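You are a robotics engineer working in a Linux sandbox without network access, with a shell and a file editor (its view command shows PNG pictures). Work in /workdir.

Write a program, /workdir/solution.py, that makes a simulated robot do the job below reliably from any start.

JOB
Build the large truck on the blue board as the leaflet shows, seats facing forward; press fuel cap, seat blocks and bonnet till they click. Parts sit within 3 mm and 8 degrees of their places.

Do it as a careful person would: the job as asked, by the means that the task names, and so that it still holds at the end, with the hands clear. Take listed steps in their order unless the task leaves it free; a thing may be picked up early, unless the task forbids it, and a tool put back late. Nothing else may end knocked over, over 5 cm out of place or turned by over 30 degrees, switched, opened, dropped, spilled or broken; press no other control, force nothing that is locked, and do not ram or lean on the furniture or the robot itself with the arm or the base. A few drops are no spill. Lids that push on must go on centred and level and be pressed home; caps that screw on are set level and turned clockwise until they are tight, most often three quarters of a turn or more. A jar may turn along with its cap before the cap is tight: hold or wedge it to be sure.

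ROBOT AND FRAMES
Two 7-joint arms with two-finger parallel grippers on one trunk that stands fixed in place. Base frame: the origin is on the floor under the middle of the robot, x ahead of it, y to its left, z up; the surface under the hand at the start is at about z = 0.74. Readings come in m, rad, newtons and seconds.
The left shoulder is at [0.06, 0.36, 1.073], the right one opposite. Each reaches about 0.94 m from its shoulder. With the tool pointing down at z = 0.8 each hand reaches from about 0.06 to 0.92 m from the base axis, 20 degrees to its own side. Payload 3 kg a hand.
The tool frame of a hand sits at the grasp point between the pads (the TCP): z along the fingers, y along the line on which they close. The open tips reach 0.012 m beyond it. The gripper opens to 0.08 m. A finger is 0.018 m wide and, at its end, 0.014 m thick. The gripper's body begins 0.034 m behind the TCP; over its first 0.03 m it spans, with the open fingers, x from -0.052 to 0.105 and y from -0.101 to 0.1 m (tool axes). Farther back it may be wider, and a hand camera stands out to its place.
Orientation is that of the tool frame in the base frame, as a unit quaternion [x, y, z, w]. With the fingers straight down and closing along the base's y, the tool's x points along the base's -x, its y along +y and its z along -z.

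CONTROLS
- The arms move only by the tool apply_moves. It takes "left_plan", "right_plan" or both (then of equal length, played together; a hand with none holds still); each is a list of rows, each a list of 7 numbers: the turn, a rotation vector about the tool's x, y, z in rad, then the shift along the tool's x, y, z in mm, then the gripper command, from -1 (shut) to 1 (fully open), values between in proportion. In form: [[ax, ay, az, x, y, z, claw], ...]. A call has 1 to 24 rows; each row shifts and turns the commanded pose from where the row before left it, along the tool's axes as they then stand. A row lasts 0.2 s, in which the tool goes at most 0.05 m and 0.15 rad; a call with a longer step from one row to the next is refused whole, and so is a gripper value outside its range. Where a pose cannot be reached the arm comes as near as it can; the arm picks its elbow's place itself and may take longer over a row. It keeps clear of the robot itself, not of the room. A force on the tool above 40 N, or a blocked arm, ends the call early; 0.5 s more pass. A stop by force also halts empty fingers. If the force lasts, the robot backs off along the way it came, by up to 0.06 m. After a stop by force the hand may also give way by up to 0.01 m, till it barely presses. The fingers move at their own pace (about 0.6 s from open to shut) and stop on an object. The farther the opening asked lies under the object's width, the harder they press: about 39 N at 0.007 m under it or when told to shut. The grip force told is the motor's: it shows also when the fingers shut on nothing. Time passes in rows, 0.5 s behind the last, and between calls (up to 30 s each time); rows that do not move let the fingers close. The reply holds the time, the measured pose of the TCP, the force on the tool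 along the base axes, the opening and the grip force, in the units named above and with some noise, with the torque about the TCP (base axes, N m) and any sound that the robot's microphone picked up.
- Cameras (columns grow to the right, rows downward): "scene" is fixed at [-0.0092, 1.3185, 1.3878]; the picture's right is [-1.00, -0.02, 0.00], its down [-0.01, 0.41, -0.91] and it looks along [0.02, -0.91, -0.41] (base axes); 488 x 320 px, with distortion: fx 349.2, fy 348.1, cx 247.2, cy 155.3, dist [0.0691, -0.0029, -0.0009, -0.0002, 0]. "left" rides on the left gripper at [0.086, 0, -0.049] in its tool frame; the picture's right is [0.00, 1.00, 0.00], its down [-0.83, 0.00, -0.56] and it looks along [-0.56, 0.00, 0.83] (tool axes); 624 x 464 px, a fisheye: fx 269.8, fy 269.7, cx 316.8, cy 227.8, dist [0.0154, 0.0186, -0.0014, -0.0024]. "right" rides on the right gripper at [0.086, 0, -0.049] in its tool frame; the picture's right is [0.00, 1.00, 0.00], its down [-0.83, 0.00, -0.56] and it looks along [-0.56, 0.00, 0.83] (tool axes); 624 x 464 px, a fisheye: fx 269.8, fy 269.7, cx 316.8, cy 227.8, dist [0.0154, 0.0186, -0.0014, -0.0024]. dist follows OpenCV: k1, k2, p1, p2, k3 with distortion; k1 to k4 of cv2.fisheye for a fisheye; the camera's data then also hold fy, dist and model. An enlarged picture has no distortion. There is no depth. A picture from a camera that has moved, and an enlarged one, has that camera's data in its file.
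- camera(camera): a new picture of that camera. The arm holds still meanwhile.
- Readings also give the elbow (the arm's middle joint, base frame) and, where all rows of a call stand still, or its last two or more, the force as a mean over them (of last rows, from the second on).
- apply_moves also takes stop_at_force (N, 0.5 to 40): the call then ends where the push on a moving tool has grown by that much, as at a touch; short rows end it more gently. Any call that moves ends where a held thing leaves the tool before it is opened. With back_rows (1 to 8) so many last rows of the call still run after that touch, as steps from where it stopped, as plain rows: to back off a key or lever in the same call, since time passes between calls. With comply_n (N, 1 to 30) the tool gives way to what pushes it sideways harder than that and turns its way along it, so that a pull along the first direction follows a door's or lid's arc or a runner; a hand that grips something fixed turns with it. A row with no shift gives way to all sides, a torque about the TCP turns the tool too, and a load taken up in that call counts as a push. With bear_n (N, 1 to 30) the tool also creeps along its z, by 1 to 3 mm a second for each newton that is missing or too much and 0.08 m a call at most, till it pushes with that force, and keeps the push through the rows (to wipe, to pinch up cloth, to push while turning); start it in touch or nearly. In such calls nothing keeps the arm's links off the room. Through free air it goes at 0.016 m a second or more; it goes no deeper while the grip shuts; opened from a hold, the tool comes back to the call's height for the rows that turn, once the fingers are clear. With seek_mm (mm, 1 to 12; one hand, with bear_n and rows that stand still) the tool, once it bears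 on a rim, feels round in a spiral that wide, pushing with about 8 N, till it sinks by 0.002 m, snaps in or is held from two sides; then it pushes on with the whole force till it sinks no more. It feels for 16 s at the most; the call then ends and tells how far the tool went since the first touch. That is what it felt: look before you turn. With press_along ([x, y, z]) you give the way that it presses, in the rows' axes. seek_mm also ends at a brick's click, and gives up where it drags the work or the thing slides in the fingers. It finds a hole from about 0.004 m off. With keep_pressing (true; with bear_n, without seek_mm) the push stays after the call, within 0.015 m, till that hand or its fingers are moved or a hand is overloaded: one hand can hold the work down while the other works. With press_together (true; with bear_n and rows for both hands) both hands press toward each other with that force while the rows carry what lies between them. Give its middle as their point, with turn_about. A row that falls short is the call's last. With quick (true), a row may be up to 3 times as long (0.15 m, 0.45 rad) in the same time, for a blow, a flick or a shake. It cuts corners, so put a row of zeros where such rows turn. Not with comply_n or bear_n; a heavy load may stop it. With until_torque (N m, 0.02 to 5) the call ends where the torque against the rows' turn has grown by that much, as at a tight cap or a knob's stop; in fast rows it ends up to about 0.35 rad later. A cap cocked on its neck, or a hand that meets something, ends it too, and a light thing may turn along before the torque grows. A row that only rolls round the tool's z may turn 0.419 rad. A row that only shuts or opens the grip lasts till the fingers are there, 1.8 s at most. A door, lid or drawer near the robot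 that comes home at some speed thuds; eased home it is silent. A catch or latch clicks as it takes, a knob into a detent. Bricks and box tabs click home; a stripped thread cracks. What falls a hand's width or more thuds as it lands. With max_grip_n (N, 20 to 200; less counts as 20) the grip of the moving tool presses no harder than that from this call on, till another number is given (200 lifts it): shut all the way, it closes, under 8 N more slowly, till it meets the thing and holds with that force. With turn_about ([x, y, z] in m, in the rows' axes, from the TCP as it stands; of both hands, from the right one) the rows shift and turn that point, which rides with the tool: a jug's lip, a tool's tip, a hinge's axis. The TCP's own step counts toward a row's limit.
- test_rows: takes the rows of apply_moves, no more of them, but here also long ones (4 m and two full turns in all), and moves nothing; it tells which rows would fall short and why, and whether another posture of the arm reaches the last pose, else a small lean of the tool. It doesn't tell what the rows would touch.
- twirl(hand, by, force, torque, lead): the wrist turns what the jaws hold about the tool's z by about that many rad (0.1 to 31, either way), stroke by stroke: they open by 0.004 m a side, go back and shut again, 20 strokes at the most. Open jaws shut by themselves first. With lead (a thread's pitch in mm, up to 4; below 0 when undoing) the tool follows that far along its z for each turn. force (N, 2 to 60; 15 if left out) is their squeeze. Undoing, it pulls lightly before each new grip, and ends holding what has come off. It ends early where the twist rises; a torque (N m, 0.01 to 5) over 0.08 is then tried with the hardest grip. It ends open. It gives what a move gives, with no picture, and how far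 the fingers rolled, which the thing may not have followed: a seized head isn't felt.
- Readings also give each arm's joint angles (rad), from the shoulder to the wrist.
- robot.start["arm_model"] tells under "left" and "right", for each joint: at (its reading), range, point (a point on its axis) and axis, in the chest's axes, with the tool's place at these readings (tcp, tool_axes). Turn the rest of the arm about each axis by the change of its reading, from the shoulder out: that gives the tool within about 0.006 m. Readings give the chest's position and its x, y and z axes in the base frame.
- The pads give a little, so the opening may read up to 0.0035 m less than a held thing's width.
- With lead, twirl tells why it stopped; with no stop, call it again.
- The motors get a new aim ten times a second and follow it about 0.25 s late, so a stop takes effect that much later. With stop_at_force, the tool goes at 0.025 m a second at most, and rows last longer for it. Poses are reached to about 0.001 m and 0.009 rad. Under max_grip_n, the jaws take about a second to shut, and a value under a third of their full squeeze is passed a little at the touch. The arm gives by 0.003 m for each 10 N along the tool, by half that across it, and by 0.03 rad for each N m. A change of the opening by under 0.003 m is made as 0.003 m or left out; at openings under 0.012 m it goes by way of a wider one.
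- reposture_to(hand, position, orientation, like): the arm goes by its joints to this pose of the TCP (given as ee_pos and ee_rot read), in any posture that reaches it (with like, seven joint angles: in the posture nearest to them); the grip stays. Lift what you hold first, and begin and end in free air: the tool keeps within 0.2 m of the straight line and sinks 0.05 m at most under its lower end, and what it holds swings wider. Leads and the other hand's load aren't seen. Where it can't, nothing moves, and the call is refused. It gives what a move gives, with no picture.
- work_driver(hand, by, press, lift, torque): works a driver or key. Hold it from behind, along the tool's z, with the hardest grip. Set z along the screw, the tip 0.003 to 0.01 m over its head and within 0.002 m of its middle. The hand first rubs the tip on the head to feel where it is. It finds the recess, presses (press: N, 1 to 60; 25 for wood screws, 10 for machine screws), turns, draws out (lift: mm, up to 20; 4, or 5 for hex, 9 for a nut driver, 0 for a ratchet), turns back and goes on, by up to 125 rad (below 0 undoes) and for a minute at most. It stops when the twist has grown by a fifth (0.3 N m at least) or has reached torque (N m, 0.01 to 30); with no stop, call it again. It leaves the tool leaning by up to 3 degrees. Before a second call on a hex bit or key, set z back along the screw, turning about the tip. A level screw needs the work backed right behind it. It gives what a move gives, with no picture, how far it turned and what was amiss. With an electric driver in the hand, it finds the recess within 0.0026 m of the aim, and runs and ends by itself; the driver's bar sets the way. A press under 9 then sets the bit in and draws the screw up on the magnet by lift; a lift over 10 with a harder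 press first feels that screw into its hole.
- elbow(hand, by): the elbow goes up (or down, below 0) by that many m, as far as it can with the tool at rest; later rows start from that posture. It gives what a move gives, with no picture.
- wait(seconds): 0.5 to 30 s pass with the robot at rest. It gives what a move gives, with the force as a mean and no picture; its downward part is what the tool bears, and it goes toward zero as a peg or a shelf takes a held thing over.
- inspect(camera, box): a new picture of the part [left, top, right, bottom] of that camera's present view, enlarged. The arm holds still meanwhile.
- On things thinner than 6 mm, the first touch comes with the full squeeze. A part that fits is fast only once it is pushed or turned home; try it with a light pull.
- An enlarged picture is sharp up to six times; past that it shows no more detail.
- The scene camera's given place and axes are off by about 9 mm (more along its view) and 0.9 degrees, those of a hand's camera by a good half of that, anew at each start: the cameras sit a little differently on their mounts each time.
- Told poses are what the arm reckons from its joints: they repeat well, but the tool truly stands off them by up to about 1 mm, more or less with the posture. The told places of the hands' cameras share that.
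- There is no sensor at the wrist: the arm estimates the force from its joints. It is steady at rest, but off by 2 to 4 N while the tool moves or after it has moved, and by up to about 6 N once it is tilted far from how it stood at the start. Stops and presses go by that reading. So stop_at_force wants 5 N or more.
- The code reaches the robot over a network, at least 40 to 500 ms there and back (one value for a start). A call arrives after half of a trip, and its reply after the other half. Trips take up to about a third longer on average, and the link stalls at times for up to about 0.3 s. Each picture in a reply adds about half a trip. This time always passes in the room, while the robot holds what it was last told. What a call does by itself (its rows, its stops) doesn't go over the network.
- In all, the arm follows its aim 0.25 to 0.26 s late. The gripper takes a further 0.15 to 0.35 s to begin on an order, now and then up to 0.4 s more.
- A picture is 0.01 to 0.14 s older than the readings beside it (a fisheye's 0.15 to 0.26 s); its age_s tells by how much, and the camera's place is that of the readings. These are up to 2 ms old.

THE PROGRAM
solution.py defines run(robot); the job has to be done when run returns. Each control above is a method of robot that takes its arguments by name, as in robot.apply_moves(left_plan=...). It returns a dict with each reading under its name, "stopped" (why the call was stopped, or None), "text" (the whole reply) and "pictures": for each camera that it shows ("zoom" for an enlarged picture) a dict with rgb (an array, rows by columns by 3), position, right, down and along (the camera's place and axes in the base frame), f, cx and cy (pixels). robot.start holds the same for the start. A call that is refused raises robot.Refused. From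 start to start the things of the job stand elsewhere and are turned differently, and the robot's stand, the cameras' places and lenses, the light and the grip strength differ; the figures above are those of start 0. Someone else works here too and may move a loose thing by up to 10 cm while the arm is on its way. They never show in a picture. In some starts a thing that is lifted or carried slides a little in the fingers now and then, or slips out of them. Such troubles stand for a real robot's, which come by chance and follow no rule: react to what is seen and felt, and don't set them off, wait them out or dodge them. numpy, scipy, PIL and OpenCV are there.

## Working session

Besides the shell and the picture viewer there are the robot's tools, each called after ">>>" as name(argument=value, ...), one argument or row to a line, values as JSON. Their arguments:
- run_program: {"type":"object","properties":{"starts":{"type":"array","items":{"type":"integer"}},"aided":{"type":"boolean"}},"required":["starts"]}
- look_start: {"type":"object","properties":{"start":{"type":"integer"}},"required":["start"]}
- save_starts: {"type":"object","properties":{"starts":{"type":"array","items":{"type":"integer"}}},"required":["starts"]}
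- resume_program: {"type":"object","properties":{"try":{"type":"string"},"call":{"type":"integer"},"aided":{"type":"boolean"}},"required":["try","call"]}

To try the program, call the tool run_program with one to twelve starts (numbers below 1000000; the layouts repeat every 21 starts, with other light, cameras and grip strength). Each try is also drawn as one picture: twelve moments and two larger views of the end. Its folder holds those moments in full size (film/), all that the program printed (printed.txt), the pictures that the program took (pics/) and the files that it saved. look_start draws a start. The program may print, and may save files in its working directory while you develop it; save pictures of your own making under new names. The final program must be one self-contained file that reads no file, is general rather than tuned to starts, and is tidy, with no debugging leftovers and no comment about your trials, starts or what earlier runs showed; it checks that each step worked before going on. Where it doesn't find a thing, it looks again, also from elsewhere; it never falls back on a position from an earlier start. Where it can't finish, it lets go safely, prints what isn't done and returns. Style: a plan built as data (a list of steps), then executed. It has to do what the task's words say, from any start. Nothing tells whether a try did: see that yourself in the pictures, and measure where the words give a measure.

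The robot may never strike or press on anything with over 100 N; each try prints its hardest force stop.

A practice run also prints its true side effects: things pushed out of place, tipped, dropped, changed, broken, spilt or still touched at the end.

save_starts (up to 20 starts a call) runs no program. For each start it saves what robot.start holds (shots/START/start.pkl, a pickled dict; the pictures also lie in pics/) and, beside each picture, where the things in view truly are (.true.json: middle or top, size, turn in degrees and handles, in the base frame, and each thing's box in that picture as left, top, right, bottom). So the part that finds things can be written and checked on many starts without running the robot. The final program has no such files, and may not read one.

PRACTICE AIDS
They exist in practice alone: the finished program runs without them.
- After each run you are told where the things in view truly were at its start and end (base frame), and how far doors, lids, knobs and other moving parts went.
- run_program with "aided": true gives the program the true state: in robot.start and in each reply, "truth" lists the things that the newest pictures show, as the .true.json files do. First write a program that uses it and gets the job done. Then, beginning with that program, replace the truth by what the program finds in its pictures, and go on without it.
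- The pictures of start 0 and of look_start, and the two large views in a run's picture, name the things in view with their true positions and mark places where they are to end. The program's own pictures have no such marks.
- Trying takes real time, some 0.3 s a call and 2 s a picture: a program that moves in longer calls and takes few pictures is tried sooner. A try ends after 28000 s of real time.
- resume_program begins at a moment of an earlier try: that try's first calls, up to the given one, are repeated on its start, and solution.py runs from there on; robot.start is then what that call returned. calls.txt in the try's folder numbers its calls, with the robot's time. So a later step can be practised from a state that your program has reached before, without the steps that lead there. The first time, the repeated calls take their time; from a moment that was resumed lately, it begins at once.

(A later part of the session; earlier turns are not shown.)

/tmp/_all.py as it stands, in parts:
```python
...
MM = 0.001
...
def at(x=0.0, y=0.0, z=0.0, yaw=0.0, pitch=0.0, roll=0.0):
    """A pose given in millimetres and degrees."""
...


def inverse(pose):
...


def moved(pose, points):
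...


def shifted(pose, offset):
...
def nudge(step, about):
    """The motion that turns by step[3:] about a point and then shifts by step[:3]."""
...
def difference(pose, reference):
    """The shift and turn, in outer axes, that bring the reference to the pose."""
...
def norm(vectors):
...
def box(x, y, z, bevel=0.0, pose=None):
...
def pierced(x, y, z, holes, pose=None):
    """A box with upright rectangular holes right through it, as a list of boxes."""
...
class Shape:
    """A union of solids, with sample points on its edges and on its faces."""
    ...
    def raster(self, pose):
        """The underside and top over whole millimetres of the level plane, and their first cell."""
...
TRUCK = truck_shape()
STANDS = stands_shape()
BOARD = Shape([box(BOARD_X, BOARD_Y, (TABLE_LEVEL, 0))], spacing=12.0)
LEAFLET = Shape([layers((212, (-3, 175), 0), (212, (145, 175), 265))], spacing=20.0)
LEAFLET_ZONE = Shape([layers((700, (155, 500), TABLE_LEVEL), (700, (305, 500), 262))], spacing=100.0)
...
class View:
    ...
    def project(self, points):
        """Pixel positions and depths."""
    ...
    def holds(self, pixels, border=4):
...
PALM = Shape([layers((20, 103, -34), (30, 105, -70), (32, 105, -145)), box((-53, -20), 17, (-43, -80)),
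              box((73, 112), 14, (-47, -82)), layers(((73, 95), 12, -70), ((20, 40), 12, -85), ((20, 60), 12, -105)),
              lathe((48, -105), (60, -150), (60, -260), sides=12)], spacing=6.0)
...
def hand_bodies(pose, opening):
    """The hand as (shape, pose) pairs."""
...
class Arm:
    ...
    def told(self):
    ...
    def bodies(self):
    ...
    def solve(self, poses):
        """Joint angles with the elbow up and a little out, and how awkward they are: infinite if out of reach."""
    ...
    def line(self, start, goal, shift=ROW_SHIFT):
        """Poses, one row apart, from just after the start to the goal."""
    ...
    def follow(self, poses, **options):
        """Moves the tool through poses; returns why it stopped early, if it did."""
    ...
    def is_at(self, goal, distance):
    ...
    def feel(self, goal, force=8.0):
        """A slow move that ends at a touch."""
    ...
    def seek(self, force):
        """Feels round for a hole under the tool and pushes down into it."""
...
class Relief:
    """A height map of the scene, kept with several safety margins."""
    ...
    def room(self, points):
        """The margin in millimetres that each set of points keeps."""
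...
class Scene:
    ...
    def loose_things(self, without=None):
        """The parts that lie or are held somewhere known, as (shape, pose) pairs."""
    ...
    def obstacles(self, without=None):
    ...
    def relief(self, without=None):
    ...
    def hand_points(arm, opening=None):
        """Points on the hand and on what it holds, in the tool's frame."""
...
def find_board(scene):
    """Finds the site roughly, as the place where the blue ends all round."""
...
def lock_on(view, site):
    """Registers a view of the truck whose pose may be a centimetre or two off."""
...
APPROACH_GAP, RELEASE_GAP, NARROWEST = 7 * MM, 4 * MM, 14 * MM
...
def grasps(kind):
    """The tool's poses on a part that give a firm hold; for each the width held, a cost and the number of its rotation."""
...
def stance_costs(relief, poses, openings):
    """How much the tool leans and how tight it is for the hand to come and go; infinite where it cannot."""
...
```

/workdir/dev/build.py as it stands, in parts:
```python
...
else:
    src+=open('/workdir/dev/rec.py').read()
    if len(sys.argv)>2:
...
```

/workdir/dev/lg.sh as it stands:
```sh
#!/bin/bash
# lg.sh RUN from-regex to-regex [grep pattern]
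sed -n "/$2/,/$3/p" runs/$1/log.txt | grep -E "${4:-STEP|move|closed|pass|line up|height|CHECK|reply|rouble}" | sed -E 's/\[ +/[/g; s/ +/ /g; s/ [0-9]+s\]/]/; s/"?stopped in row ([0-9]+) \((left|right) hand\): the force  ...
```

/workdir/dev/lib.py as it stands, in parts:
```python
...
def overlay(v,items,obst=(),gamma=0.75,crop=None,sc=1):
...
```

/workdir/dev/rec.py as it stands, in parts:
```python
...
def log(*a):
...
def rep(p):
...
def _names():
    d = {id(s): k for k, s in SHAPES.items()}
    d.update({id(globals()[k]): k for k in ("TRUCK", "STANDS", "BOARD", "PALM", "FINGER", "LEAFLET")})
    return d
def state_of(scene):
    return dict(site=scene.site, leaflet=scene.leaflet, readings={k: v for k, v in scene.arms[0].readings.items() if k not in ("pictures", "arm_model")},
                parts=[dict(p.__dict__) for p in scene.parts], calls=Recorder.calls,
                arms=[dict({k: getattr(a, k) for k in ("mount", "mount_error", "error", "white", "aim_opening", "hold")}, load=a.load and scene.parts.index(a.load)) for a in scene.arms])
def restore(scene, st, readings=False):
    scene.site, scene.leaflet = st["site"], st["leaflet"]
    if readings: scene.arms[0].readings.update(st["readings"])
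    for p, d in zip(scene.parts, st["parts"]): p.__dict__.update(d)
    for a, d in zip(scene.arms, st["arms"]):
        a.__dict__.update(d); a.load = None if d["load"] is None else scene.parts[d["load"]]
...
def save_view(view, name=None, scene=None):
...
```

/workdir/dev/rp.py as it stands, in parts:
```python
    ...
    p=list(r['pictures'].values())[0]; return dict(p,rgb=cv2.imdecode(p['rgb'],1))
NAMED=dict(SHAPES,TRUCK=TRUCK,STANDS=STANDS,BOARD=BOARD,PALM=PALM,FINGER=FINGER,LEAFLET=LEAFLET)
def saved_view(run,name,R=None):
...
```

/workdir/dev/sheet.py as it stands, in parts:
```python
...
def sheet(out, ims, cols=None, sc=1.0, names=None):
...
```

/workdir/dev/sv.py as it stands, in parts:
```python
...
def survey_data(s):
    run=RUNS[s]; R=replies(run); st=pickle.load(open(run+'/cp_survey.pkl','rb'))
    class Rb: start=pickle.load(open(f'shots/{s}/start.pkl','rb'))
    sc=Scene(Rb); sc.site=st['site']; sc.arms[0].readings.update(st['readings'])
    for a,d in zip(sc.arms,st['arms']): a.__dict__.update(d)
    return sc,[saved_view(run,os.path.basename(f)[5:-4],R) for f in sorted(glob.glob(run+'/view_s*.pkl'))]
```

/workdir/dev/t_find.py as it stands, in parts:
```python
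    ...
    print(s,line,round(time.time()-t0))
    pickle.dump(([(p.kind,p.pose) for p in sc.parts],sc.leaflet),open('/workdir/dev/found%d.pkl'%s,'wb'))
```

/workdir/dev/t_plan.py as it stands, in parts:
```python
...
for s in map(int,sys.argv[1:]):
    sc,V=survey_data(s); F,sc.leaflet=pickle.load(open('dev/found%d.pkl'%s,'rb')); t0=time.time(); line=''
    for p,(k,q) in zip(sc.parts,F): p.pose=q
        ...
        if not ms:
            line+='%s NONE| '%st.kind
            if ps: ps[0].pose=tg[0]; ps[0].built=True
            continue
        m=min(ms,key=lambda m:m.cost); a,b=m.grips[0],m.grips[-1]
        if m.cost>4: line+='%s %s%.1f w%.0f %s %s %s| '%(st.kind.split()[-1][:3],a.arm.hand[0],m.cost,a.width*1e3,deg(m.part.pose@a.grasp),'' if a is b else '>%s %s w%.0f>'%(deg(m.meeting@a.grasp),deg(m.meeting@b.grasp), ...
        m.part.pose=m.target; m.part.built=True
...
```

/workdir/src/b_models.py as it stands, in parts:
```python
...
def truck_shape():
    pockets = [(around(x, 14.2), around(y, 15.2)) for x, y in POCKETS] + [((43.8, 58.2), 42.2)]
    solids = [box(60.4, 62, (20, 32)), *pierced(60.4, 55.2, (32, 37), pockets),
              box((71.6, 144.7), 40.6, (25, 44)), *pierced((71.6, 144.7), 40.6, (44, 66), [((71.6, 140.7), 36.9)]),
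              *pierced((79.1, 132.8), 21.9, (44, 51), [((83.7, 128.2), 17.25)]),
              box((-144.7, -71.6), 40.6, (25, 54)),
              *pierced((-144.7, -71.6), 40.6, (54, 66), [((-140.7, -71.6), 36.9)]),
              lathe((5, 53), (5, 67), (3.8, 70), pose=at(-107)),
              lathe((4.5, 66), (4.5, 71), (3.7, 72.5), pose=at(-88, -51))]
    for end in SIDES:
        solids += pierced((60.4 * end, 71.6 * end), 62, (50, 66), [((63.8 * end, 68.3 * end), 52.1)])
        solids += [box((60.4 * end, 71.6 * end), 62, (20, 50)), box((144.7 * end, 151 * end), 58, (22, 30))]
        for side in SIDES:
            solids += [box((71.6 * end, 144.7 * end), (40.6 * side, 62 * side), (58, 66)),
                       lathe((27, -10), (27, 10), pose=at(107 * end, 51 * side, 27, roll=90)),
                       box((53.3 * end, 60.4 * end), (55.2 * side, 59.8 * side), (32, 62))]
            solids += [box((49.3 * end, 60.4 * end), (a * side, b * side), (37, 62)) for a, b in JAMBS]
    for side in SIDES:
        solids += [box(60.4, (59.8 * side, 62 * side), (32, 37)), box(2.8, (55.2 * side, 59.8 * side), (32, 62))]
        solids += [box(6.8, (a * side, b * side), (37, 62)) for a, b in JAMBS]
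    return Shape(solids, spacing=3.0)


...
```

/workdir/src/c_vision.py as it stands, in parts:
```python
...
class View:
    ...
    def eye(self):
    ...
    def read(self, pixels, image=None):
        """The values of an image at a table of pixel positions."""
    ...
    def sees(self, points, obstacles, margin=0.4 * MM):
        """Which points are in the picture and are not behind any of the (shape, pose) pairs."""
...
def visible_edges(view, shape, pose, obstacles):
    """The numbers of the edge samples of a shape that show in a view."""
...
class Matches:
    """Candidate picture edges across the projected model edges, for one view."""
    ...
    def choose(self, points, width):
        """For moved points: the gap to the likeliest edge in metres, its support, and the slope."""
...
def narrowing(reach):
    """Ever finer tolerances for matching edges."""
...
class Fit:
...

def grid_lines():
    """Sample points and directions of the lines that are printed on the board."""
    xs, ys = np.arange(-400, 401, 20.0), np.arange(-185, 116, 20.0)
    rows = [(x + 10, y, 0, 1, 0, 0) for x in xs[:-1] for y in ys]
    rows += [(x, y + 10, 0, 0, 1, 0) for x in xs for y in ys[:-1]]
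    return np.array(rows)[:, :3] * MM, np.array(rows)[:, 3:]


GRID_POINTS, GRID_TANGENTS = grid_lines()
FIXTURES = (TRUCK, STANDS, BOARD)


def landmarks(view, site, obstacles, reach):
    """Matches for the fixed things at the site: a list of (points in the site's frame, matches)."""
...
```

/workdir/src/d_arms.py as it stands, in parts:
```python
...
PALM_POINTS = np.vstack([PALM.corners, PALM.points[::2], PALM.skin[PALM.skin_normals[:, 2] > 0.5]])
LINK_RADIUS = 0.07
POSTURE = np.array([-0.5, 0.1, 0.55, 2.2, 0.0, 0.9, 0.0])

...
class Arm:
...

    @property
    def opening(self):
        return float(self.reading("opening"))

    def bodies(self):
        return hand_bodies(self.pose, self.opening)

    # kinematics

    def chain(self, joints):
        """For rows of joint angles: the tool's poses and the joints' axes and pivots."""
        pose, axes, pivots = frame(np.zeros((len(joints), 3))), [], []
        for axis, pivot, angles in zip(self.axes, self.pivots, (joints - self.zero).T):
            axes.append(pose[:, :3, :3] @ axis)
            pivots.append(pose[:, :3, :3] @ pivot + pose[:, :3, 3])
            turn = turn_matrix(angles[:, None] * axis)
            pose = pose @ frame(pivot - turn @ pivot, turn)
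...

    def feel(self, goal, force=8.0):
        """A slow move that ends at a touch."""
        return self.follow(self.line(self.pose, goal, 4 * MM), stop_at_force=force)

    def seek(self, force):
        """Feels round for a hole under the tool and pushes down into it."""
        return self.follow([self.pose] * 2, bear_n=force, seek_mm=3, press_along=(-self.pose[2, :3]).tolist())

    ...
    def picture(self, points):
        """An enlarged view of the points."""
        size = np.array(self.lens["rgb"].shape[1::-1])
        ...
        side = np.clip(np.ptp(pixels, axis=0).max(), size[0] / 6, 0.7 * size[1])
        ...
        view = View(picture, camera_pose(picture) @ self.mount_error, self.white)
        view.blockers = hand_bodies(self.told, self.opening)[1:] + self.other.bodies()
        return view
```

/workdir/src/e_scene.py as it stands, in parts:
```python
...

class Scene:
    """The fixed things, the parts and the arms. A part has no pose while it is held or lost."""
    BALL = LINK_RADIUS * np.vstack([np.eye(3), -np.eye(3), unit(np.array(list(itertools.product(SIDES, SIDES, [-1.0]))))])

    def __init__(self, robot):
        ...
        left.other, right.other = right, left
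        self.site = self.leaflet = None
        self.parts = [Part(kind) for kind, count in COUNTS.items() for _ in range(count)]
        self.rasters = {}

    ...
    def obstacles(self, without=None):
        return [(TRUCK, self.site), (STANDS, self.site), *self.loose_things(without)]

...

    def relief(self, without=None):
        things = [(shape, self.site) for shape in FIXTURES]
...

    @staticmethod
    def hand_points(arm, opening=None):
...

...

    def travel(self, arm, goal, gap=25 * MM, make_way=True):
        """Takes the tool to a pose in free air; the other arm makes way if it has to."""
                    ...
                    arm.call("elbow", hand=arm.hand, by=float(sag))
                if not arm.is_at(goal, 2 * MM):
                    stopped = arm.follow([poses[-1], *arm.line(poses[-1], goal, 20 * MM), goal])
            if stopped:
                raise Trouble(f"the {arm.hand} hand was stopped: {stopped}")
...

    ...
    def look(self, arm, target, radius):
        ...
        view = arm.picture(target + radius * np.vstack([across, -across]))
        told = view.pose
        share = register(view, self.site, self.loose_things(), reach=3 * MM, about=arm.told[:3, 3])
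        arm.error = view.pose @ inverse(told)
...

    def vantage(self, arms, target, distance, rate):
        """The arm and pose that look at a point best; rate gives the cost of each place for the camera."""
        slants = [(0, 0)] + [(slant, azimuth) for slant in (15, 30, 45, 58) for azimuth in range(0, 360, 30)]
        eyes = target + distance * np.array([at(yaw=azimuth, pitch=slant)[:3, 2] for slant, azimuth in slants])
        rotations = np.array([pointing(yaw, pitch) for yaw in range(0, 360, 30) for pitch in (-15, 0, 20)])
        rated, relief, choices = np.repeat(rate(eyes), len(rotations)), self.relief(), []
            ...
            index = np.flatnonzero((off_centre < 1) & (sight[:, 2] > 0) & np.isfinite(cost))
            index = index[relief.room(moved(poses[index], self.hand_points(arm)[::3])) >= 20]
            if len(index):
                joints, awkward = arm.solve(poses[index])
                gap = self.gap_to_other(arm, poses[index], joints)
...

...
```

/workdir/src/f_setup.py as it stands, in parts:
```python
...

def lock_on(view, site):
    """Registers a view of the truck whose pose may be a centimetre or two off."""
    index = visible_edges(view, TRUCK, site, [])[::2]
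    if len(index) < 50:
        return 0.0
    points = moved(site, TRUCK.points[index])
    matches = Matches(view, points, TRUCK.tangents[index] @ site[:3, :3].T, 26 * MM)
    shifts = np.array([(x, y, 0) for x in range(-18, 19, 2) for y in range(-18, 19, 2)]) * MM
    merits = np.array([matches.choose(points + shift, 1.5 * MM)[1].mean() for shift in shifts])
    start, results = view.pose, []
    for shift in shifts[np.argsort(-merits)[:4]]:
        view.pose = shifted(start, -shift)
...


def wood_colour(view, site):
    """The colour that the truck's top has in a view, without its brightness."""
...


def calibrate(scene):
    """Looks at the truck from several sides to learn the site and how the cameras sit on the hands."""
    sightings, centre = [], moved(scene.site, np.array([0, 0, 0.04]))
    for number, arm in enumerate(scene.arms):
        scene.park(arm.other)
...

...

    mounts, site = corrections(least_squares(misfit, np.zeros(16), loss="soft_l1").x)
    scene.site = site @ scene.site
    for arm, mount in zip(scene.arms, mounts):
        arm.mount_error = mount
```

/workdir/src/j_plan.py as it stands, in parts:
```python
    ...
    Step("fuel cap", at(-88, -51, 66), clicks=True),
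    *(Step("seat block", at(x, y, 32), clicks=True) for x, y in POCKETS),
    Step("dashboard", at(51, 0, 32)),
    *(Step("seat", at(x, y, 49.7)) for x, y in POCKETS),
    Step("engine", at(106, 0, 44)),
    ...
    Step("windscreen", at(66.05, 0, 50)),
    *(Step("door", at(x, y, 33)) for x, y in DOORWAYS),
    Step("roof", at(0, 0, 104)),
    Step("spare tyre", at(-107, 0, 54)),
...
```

```bash
cd /workdir
dev/lg.sh 013_start1 "STEP 1 " Traceback "load" | sed -E 's/ sd .*//; s/^\[[0-9]+\] load //' | awk '{k=$1; if(k==p) sub(/^[a-z ]+/,"  "); p=k; print}' | paste - - | cut -c1-150;  python3 dev/rp.py runs/013_start1 183 183 | cut -c60-330; python3 dev/rv.py 013_start1 240 280 441 490
```

```text
seat block 0.45 36 [-0.15 -0.02 -0.02 0.88 -17.1 -0.54]	  0.52 122 [-0.15 0.19 -0.7 0.89 -6.69 0.63]
  0.68 151 [0.22 -0.27 -0.03 -5.43 -8.12 2.56]	  0.46 139 [-0.04 -0.29 0.61 -0.99 -15.5 -2.33]
  0.49 147 [-0.36 -0.3 -0 -0.29 -0.86 -1.92]	dashboard 0.47 284 [0.15 0.1 0.13 2.7 -8.15 -1.16]
  0.44 282 [-0.16 -0.08 -0.31 -3.43 -4.46 -0.27]	seat 0.35 296 [0.44 -0.28 0.13 -0.48 -13.51 1.61]
  0.29 379 [0.15 0.42 -1.17 4.55 32.31 -1.62]	  0.31 376 [0.23 -0.05 -0.03 -3.36 3.32 1.2 ]
  0.29 375 [-1.73 -0 -0.27 2.69 -44.25 0.05]	  0.27 367 [1.21 0.32 -0.49 -8.23 20.43 5.2 ]
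  0.45 328 [-2.05 -0.51 -1.01 -3.25 -42.89 -7.16]	  0.47 340 [-0.04 -0.17 0.2 -2.24 2.83 -0.11]
  0.38 369 [-1.41 0.14 1.34 -2.85 6.42 -6.06]	  0.44 328 [-1.44 -0.39 -0.29 -3.24 -30.48 -5.35]
  0.49 339 [-0.81 -0.29 -0.27 -0.59 -11.95 -4.77]	  0.35 240 [-0.42 0.18 -0.13 1.38 -32.78 1.59]
  0.4 278 [-0.45 0.03 -0.7 7.92 -9.67 2.39]	engine 0.41 346 [-0.8 0.26 -0.42 0.62 2.56 3.77]
  0.43 352 [-0.42 0.28 0.15 0.67 -1.37 1.4 ]	  0.42 351 [-0.26 0.09 0.04 0.25 -0.46 0.47]
bonnet 0.45 317 [0.03 -0.02 0.03 2.7 1 -0.56]	  0.41 318 [0.51 0.01 0.3 2.84 16.46 -2.78]
back panel 0.5 99 [-0.04 0.01 0.01 3.82 -8.29 4.53]	  0.48 115 [0.12 0.01 0.14 5.06 17.11 1.73]
  0.51 115 [0 0 0.02 0.64 8.9 -1.48]	windscreen 0.57 88 [0.12 0.02 0.05 8.41 8.99 10.82]
  0.54 104 [-0.02 0 0.02 1.94 4.17 -2.96]	door 0.63 92 [0.67 0.1 0.07 -7.98 12.24 -4.97]
  0.6 110 [0.11 0.24 -0.27 -10.31 2.75 0.94]	  0.5 92 [0.07 -0.42 0.03 0.54 -8.93 -14.23]
  0.51 97 [0.42 -0.09 0.03 0.52 9.45 -0.47]	  0.5 111 [0.02 -0.25 -0.14 -10.32 -2.78 -10.41]
  0.7 111 [0.5 -0.38 0.08 8.06 9.82 4.11]	  0.64 111 [0.04 -0.08 -0.15 1.77 2.09 4.7 ]
  0.65 96 [0.17 -0.29 -0.12 -3.1 0.71 -9.81]	  0.62 111 [0.48 -0.33 -0.03 -0.62 9.58 -2.95]
.1 F[ 1.  0. -1.] o34.3 by=0.1 left hand out of reach, approached as far as the arm can:row 1
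```

View /tmp/a.png

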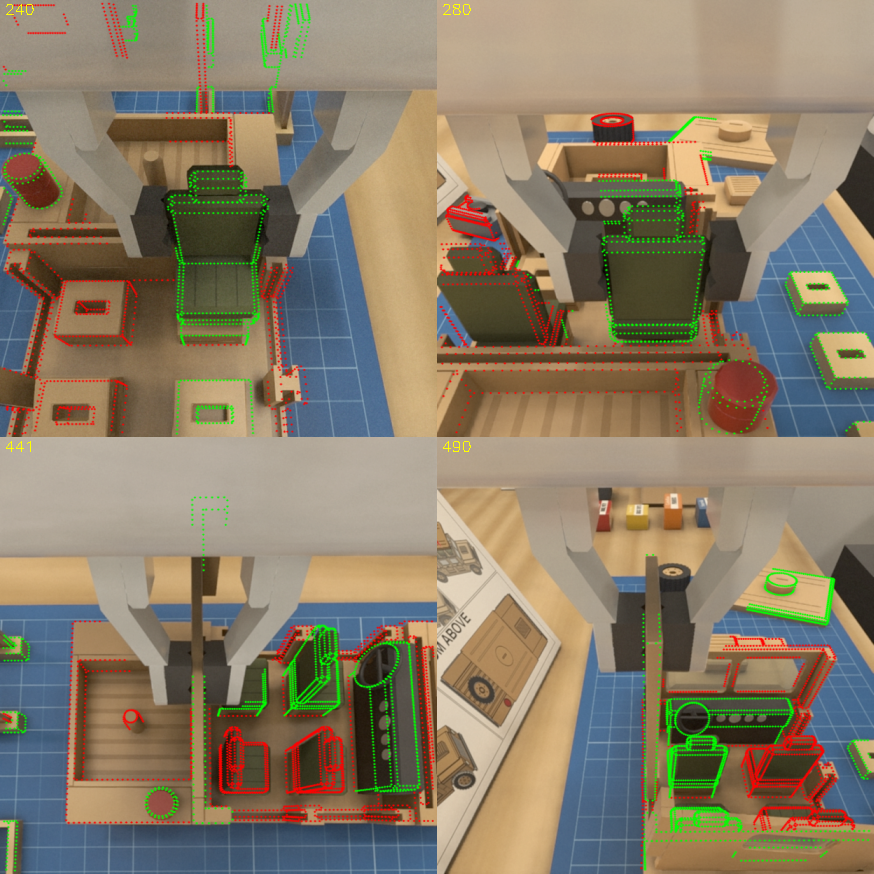

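```bash
cd /workdir && cat > dev/ed.py <<'E'
def sub(f,a,b,n=1):
    f=f if '/' in f else '/workdir/src/'+[g for g in __import__('os').listdir('/workdir/src') if g.startswith(f+'_')][0]
    s=open(f).read(); assert s.count(a)>=1,(f,a); open(f,'w').write(s.replace(a,b) if n==0 else s.replace(a,b,n))
def cut(f,a,b,new):
    """replace from the start of a up to (not including) b; b=None: to the end"""
    f=f if '/' in f else '/workdir/src/'+[g for g in __import__('os').listdir('/workdir/src') if g.startswith(f+'_')][0]
    s=open(f).read(); i=s.index(a); j=len(s) if b is None else s.index(b,i+1); open(f,'w').write(s[:i]+new+s[j:])
E
PYTHONPATH=dev python3 - <<'E'
from ed import *
cut('c','FIXTURES = (TRUCK',None,'''

def landmarks(view, site, truck, obstacles, reach):
    """Matches for the truck, the stands, the board and its grid: a list of (points, matches, on the truck)."""
    found, standing = [], [(TRUCK, truck), (STANDS, site)]
    for shape, pose in [*standing, (BOARD, site)]:
        index = visible_edges(view, shape, pose, [other for other in standing if other[0] is not shape] + obstacles)
        found.append((moved(pose, shape.points[index]), shape.tangents[index] @ pose[:3, :3].T, shape))
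    shows = view.sees(moved(site, GRID_POINTS), standing + obstacles, 2 * MM)
    found.append((moved(site, GRID_POINTS[shows]), GRID_TANGENTS[shows] @ site[:3, :3].T, None))
    return [(points, Matches(view, points, tangents, reach, lines=shape is None), shape is TRUCK)
            for points, tangents, shape in found if len(points)]


def register(view, site, truck, obstacles, reach, slack, about, play=(1e-6, 1e-6)):
    """Corrects the pose of a view by the landmarks in it, and returns the fit of the truck, which may slide.

    slack and play are the expected errors, in metres and radians, of the view about a point and of the truck.
    """
    prior = np.diag(np.r_[np.repeat(slack, 3), play[0], *play] ** -2.0)
    total, middle = np.zeros(9), truck[:3, 3]
    for width in narrowing(reach):
        found, seen, slid = landmarks(view, site, truck, obstacles, 2.5 * width), np.eye(4), np.eye(4)
        for _ in range(4):
            information, pull, merits = prior.copy(), -prior @ total, np.zeros(1)
            for points, matches, on_truck in found:
                points = moved(seen @ slid if on_truck else seen, points)
                gaps, merit, slope = matches.choose(points, width)
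                sliding = np.c_[slope[:, :2], np.cross(points - middle, slope)[:, 2]]
                rows = np.hstack([slope, np.cross(points - about, slope), sliding * on_truck])
                weighted = rows.T * merit / (3 * width) ** 2
                information += weighted @ rows
                pull += weighted @ gaps
                merits = merit if on_truck else merits
            step = np.linalg.solve(information, pull)
            seen, total = nudge(step[:6], about) @ seen, total + step
            slid = nudge(np.r_[step[6:8], 0, 0, 0, step[8]], middle) @ slid
        view.pose, truck = inverse(seen) @ view.pose, slid @ truck
    return Fit(truck, float(merits.mean()), len(merits))


def likely_shifts(view, truck, obstacles):
    """The level shifts of up to two centimetres that bring the truck's edges best onto those in a view."""
    index = visible_edges(view, TRUCK, truck, obstacles)[::2]
    if len(index) < 50:
        return []
    points = moved(truck, TRUCK.points[index])
    matches = Matches(view, points, TRUCK.tangents[index] @ truck[:3, :3].T, 26 * MM)
    shifts = np.array([(x, y, 0) for x in range(-18, 19, 2) for y in range(-18, 19, 2)]) * MM
    merits = np.array([matches.choose(points + shift, 1.5 * MM)[1].mean() for shift in shifts])
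    return shifts[np.argsort(-merits)[:4]]
''')
sub('c','GRID_POINTS, GRID_TANGENTS = grid_lines()\n\n\n\n','GRID_POINTS, GRID_TANGENTS = grid_lines()\n\n\n') if 'grid_lines()\n\n\n\n' in open('src/c_vision.py').read() else None
cut('f','def lock_on','def wood_colour','''def lock_on(view, site):
    """Registers a view of the truck whose pose may be a centimetre or two off; returns how well it fits."""
    start, results = view.pose, [(0.0, view.pose)]
    for shift in likely_shifts(view, site, []):
        view.pose = shifted(start, -shift)
        results.append((register(view, site, site, [], 5 * MM, (0.01, 0.02), view.eye).score, view.pose))
    score, view.pose = max(results, key=lambda result: result[0])
    return score


''')
sub('f',"    scene.site = site @ scene.site\n","    scene.site = scene.truck = site @ scene.site\n")
sub('f','''    """Looks at the truck from several sides to learn the site and how the cameras sit on the hands."""
''','''    """Looks at the truck from several sides to learn the site and how the cameras sit on the hands."""
    scene.site = scene.truck = find_board(scene)
''')
sub('d','''LINK_RADIUS = 0.07
''','''PALM_FRONT = Shape(PALM.solids[:1], spacing=50.0)
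LINK_RADIUS = 0.07
''')
sub('d','''    # kinematics
''','''    def blockers(self):
        """What may hide things from this hand's camera."""
        return [(PALM_FRONT, self.pose), *self.bodies()[1:], *self.other.bodies()]

    # kinematics
''')
sub('d',"        view.blockers = hand_bodies(self.told, self.opening)[1:] + self.other.bodies()\n","        view.blockers = self.blockers()\n")
cut('d','    def feel(','    def seek(','''    def feel(self, goal, force=8.0, step=4 * MM):
        """A slow move that ends at a touch."""
        return self.follow(self.line(self.pose, goal, step), stop_at_force=force)

''')
sub('e',"        self.site = self.leaflet = None\n","        self.site = self.truck = self.leaflet = None\n")
sub('e',"return [(TRUCK, self.site), (STANDS, self.site), *self.loose","return [(TRUCK, self.truck), (STANDS, self.site), *self.loose")
cut('e','    def relief(self','    @staticmethod','''    def relief(self, *without):
        things = {TRUCK: self.truck, STANDS: self.site, BOARD: self.site}
        things.update({LEAFLET_ZONE: self.site} if self.leaflet is None else {LEAFLET: self.leaflet})
        things.update({part: part.pose for part in self.parts if part.pose is not None and part not in without})
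        for thing, pose in things.items():
            shape = thing.shape if isinstance(thing, Part) else thing
            if thing not in self.rasters or norm(moved(pose - self.rasters[thing][0], shape.corners)).max() > 0.3 * MM:
                self.rasters[thing] = pose, shape.raster(pose)
        return Relief(self.site, [self.rasters[thing][1] for thing in things])

    def move_truck(self, pose):
        for part in self.parts:
            if part.built:
                part.pose = pose @ inverse(self.truck) @ part.pose
        self.truck = pose

''')
sub('e','''                if not arm.is_at(goal, 2 * MM):
                    stopped = arm.follow([poses[-1], *arm.line(poses[-1], goal, 20 * MM), goal])
''','''                stopped = self.sink(arm, poses[-1], goal)
''')
sub('e','''    def travel(self''','''    def sink(self, arm, start, goal):
        """Comes down to a goal from over it, by feel once it is near anything."""
        poses = np.array([start, *arm.line(start, goal, 5 * MM)])
        near = poses[self.relief().room(moved(poses, self.hand_points(arm))) >= 20].reshape(-1, 4, 4)[-1:]
        for pose in near:
            stopped = not arm.is_at(pose, 2 * MM) and arm.follow([start, *arm.line(start, pose, 20 * MM), pose])
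            if stopped:
                return stopped
        return not arm.is_at(goal, 2 * MM) and arm.feel(goal, step=5 * MM)

    def travel(self''')
cut('e','        told = view.pose\n','    def vantage','''        told, things = view.pose, self.loose_things()

        def registered(shift):
            view.pose = told
            return register(view, self.site, shifted(self.truck, shift), things, 3 * MM, (MM, 0.003), arm.told[:3, 3],
                            play=(0.6 * MM, 0.004)), view.pose

        results = [registered(0)]
        if results[0][0].count > 150 and results[0][0].score < TRUCK_FIT:
            results += [result for result in map(registered, likely_shifts(view, self.truck, things))
                        if result[0].score > 1.25 * results[0][0].score]
        truck, view.pose = max(results, key=lambda result: result[0].score)
        if truck.count > 60:
            self.move_truck(truck.pose)
        arm.error = view.pose @ inverse(told)
        view.blockers = arm.blockers()
        log("look", arm.hand, truck.score, truck.count, len(results), difference(arm.pose, arm.told) * 1e3, (difference(self.truck, self.site) * 1e3)[[0, 1, 5]]); save_view(view, scene=self)  #dev
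        return view

''')
sub('e',"class Scene:\n","TRUCK_FIT = 0.3\n\n\nclass Scene:\n")
sub('e',"for slant in (15, 30, 45, 58)","for slant in (15, 30, 45, 56, 66)")
sub('e',"for pitch in (-15, 0, 20)]","for pitch in (-35, -15, 0, 20)]")
sub('e',"            index = index[relief.room(moved(poses[index], self.hand_points(arm)[::3])) >= 20]\n","            index = index[relief.room(moved(poses[index], self.hand_points(arm)[::3])) >= 20]\n            index = index[np.argsort(cost[index])[:250]]\n")
sub('dev/rec.py','"FINGER", "LEAFLET")','"FINGER", "LEAFLET", "PALM_FRONT")')
sub('dev/rec.py','return dict(site=scene.site,','return dict(site=scene.site, truck=scene.truck,')
sub('dev/rec.py','    scene.site, scene.leaflet = st["site"], st["leaflet"]\n','    scene.site, scene.leaflet, scene.truck = st["site"], st["leaflet"], st.get("truck", st["site"])\n')
sub('dev/rp.py','LEAFLET=LEAFLET)','LEAFLET=LEAFLET,PALM_FRONT=PALM_FRONT)')
sub('dev/sv.py',"sc.site=st['site'];","sc.site=sc.truck=st['site'];")
sub('j','at(x, y, 49.7)','at(x, y, 49.5)'); sub('j','0, 50)','0, 48)',0); sub('j','at(x, y, 33)','at(x, y, 32)'); sub('j','at(0, 0, 104)','at(0, 0, 102)')
sub('b','pierced((60.4 * end, 71.6 * end), 62, (50, 66)','pierced((60.4 * end, 71.6 * end), 62, (48, 66)'); sub('b','62, (20, 50)), box((144.7','62, (20, 48)), box((144.7')
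cut('dev/t_plan.py',"            line+='%s NONE","            if ps: ps","""            line+='%s NONE '%st.kind
            for p in ps:
                P,w,c,r=grasps(p.kind); rel=sc.relief(p); line+='(%d %d)'%(np.isfinite(stance_costs(rel,p.pose@P,w+APPROACH_GAP)).sum(),np.isfinite(stance_costs(rel,tg[0]@P,w+RELEASE_GAP)).sum())
""")
sub('dev/t_plan.py','m.cost>4','m.cost>9')
E
export OMP_NUM_THREADS=1 OPENBLAS_NUM_THREADS=1; (python3 dev/t_plan.py 0 1 2 3 4 > /tmp/o1 2>&1 &  python3 dev/t_plan.py 5 6 7 8 9 > /tmp/o2 2>&1; wait); cat /tmp/o1 /tmp/o2
```

```text
0 seat block NONE (0 127)seat NONE  43
1  41
2  31
3 engine NONE (218 18) 36
4 seat NONE (0 750) 40
5 sea r9.5 w32 30/-154  45/-90|  57
6 sea r10.0 w32 25/-25 >45/-70 44/-69 w32> 15/-90| tyr r9.5 w53 30/-40  30/104|  40
7 dashboard NONE (0 81)sea r13.8 w32 27/75 >52/97 52/-57 w32> 29/-90|  35
8 sea l11.4 w8 2/162 >64/177 64/-127 w32> 29/89| sea l10.8 w8 1/-114 >64/-162 64/-107 w32> 29/89| tyr l10.8 w53 29/125  29/74|  35
9 seat block NONE (19 173)sea r13.5 w32 9/-171 >37/69 37/-109 w32> 15/-90| engine NONE (168 18) 42
```

```bash
cd /workdir && export OMP_NUM_THREADS=1 OPENBLAS_NUM_THREADS=1 && cat > /tmp/a.py <<'E'
import sys; sys.path.insert(0,'/workdir/dev')
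from sv import *
ims=[];names=[]
for s,kind in ((0,'seat block'),(3,'engine'),(4,'seat'),(7,'dashboard'),(9,'seat block'),(9,'engine')):
    sc,V=survey_data(s); F,sc.leaflet=pickle.load(open('dev/found%d.pkl'%s,'rb'))
    for p,(k,q) in zip(sc.parts,F): p.pose=q
    P,w,c,r=grasps(kind); ps=[p for p in sc.parts if p.kind==kind]
    p=min(ps,key=lambda p:np.isfinite(stance_costs(sc.relief(p),p.pose@P,w+APPROACH_GAP)).sum())
    v=min((v for v in V if v.holds(v.project(p.centre)[0],20)),key=lambda v:norm(v.eye-p.centre))
    im=overlay(v,[(p.shape,p.pose)],sc.obstacles(p),sc=2); a=(623-v.project(p.centre)[0])*2
    ims.append(cv2.getRectSubPix(im,(400,400),tuple(map(float,a)))); names.append('%d %s'%(s,kind)); print(s,kind,rep(inverse(sc.site)@p.pose).round())
sheet('/tmp/a.png',ims,cols=3,names=names,sc=0.8)
E
python3 /tmp/a.py 2>&1 | grep -v Warn
```

```text
0 seat block [ -5. 116.   0. 136.  -2.  -1.]
3 engine [249.  11.  -0. -79.  -0.  -0.]
4 seat [-204.  -24.   16. -158.  -89.  170.]
7 dashboard [-227.  119.   -0.  -82.    4.   -1.]
9 seat block [-1. 98. -0. 67. -0. -0.]
9 engine [223.  17.  -0.  65.  -0.  -0.]
```

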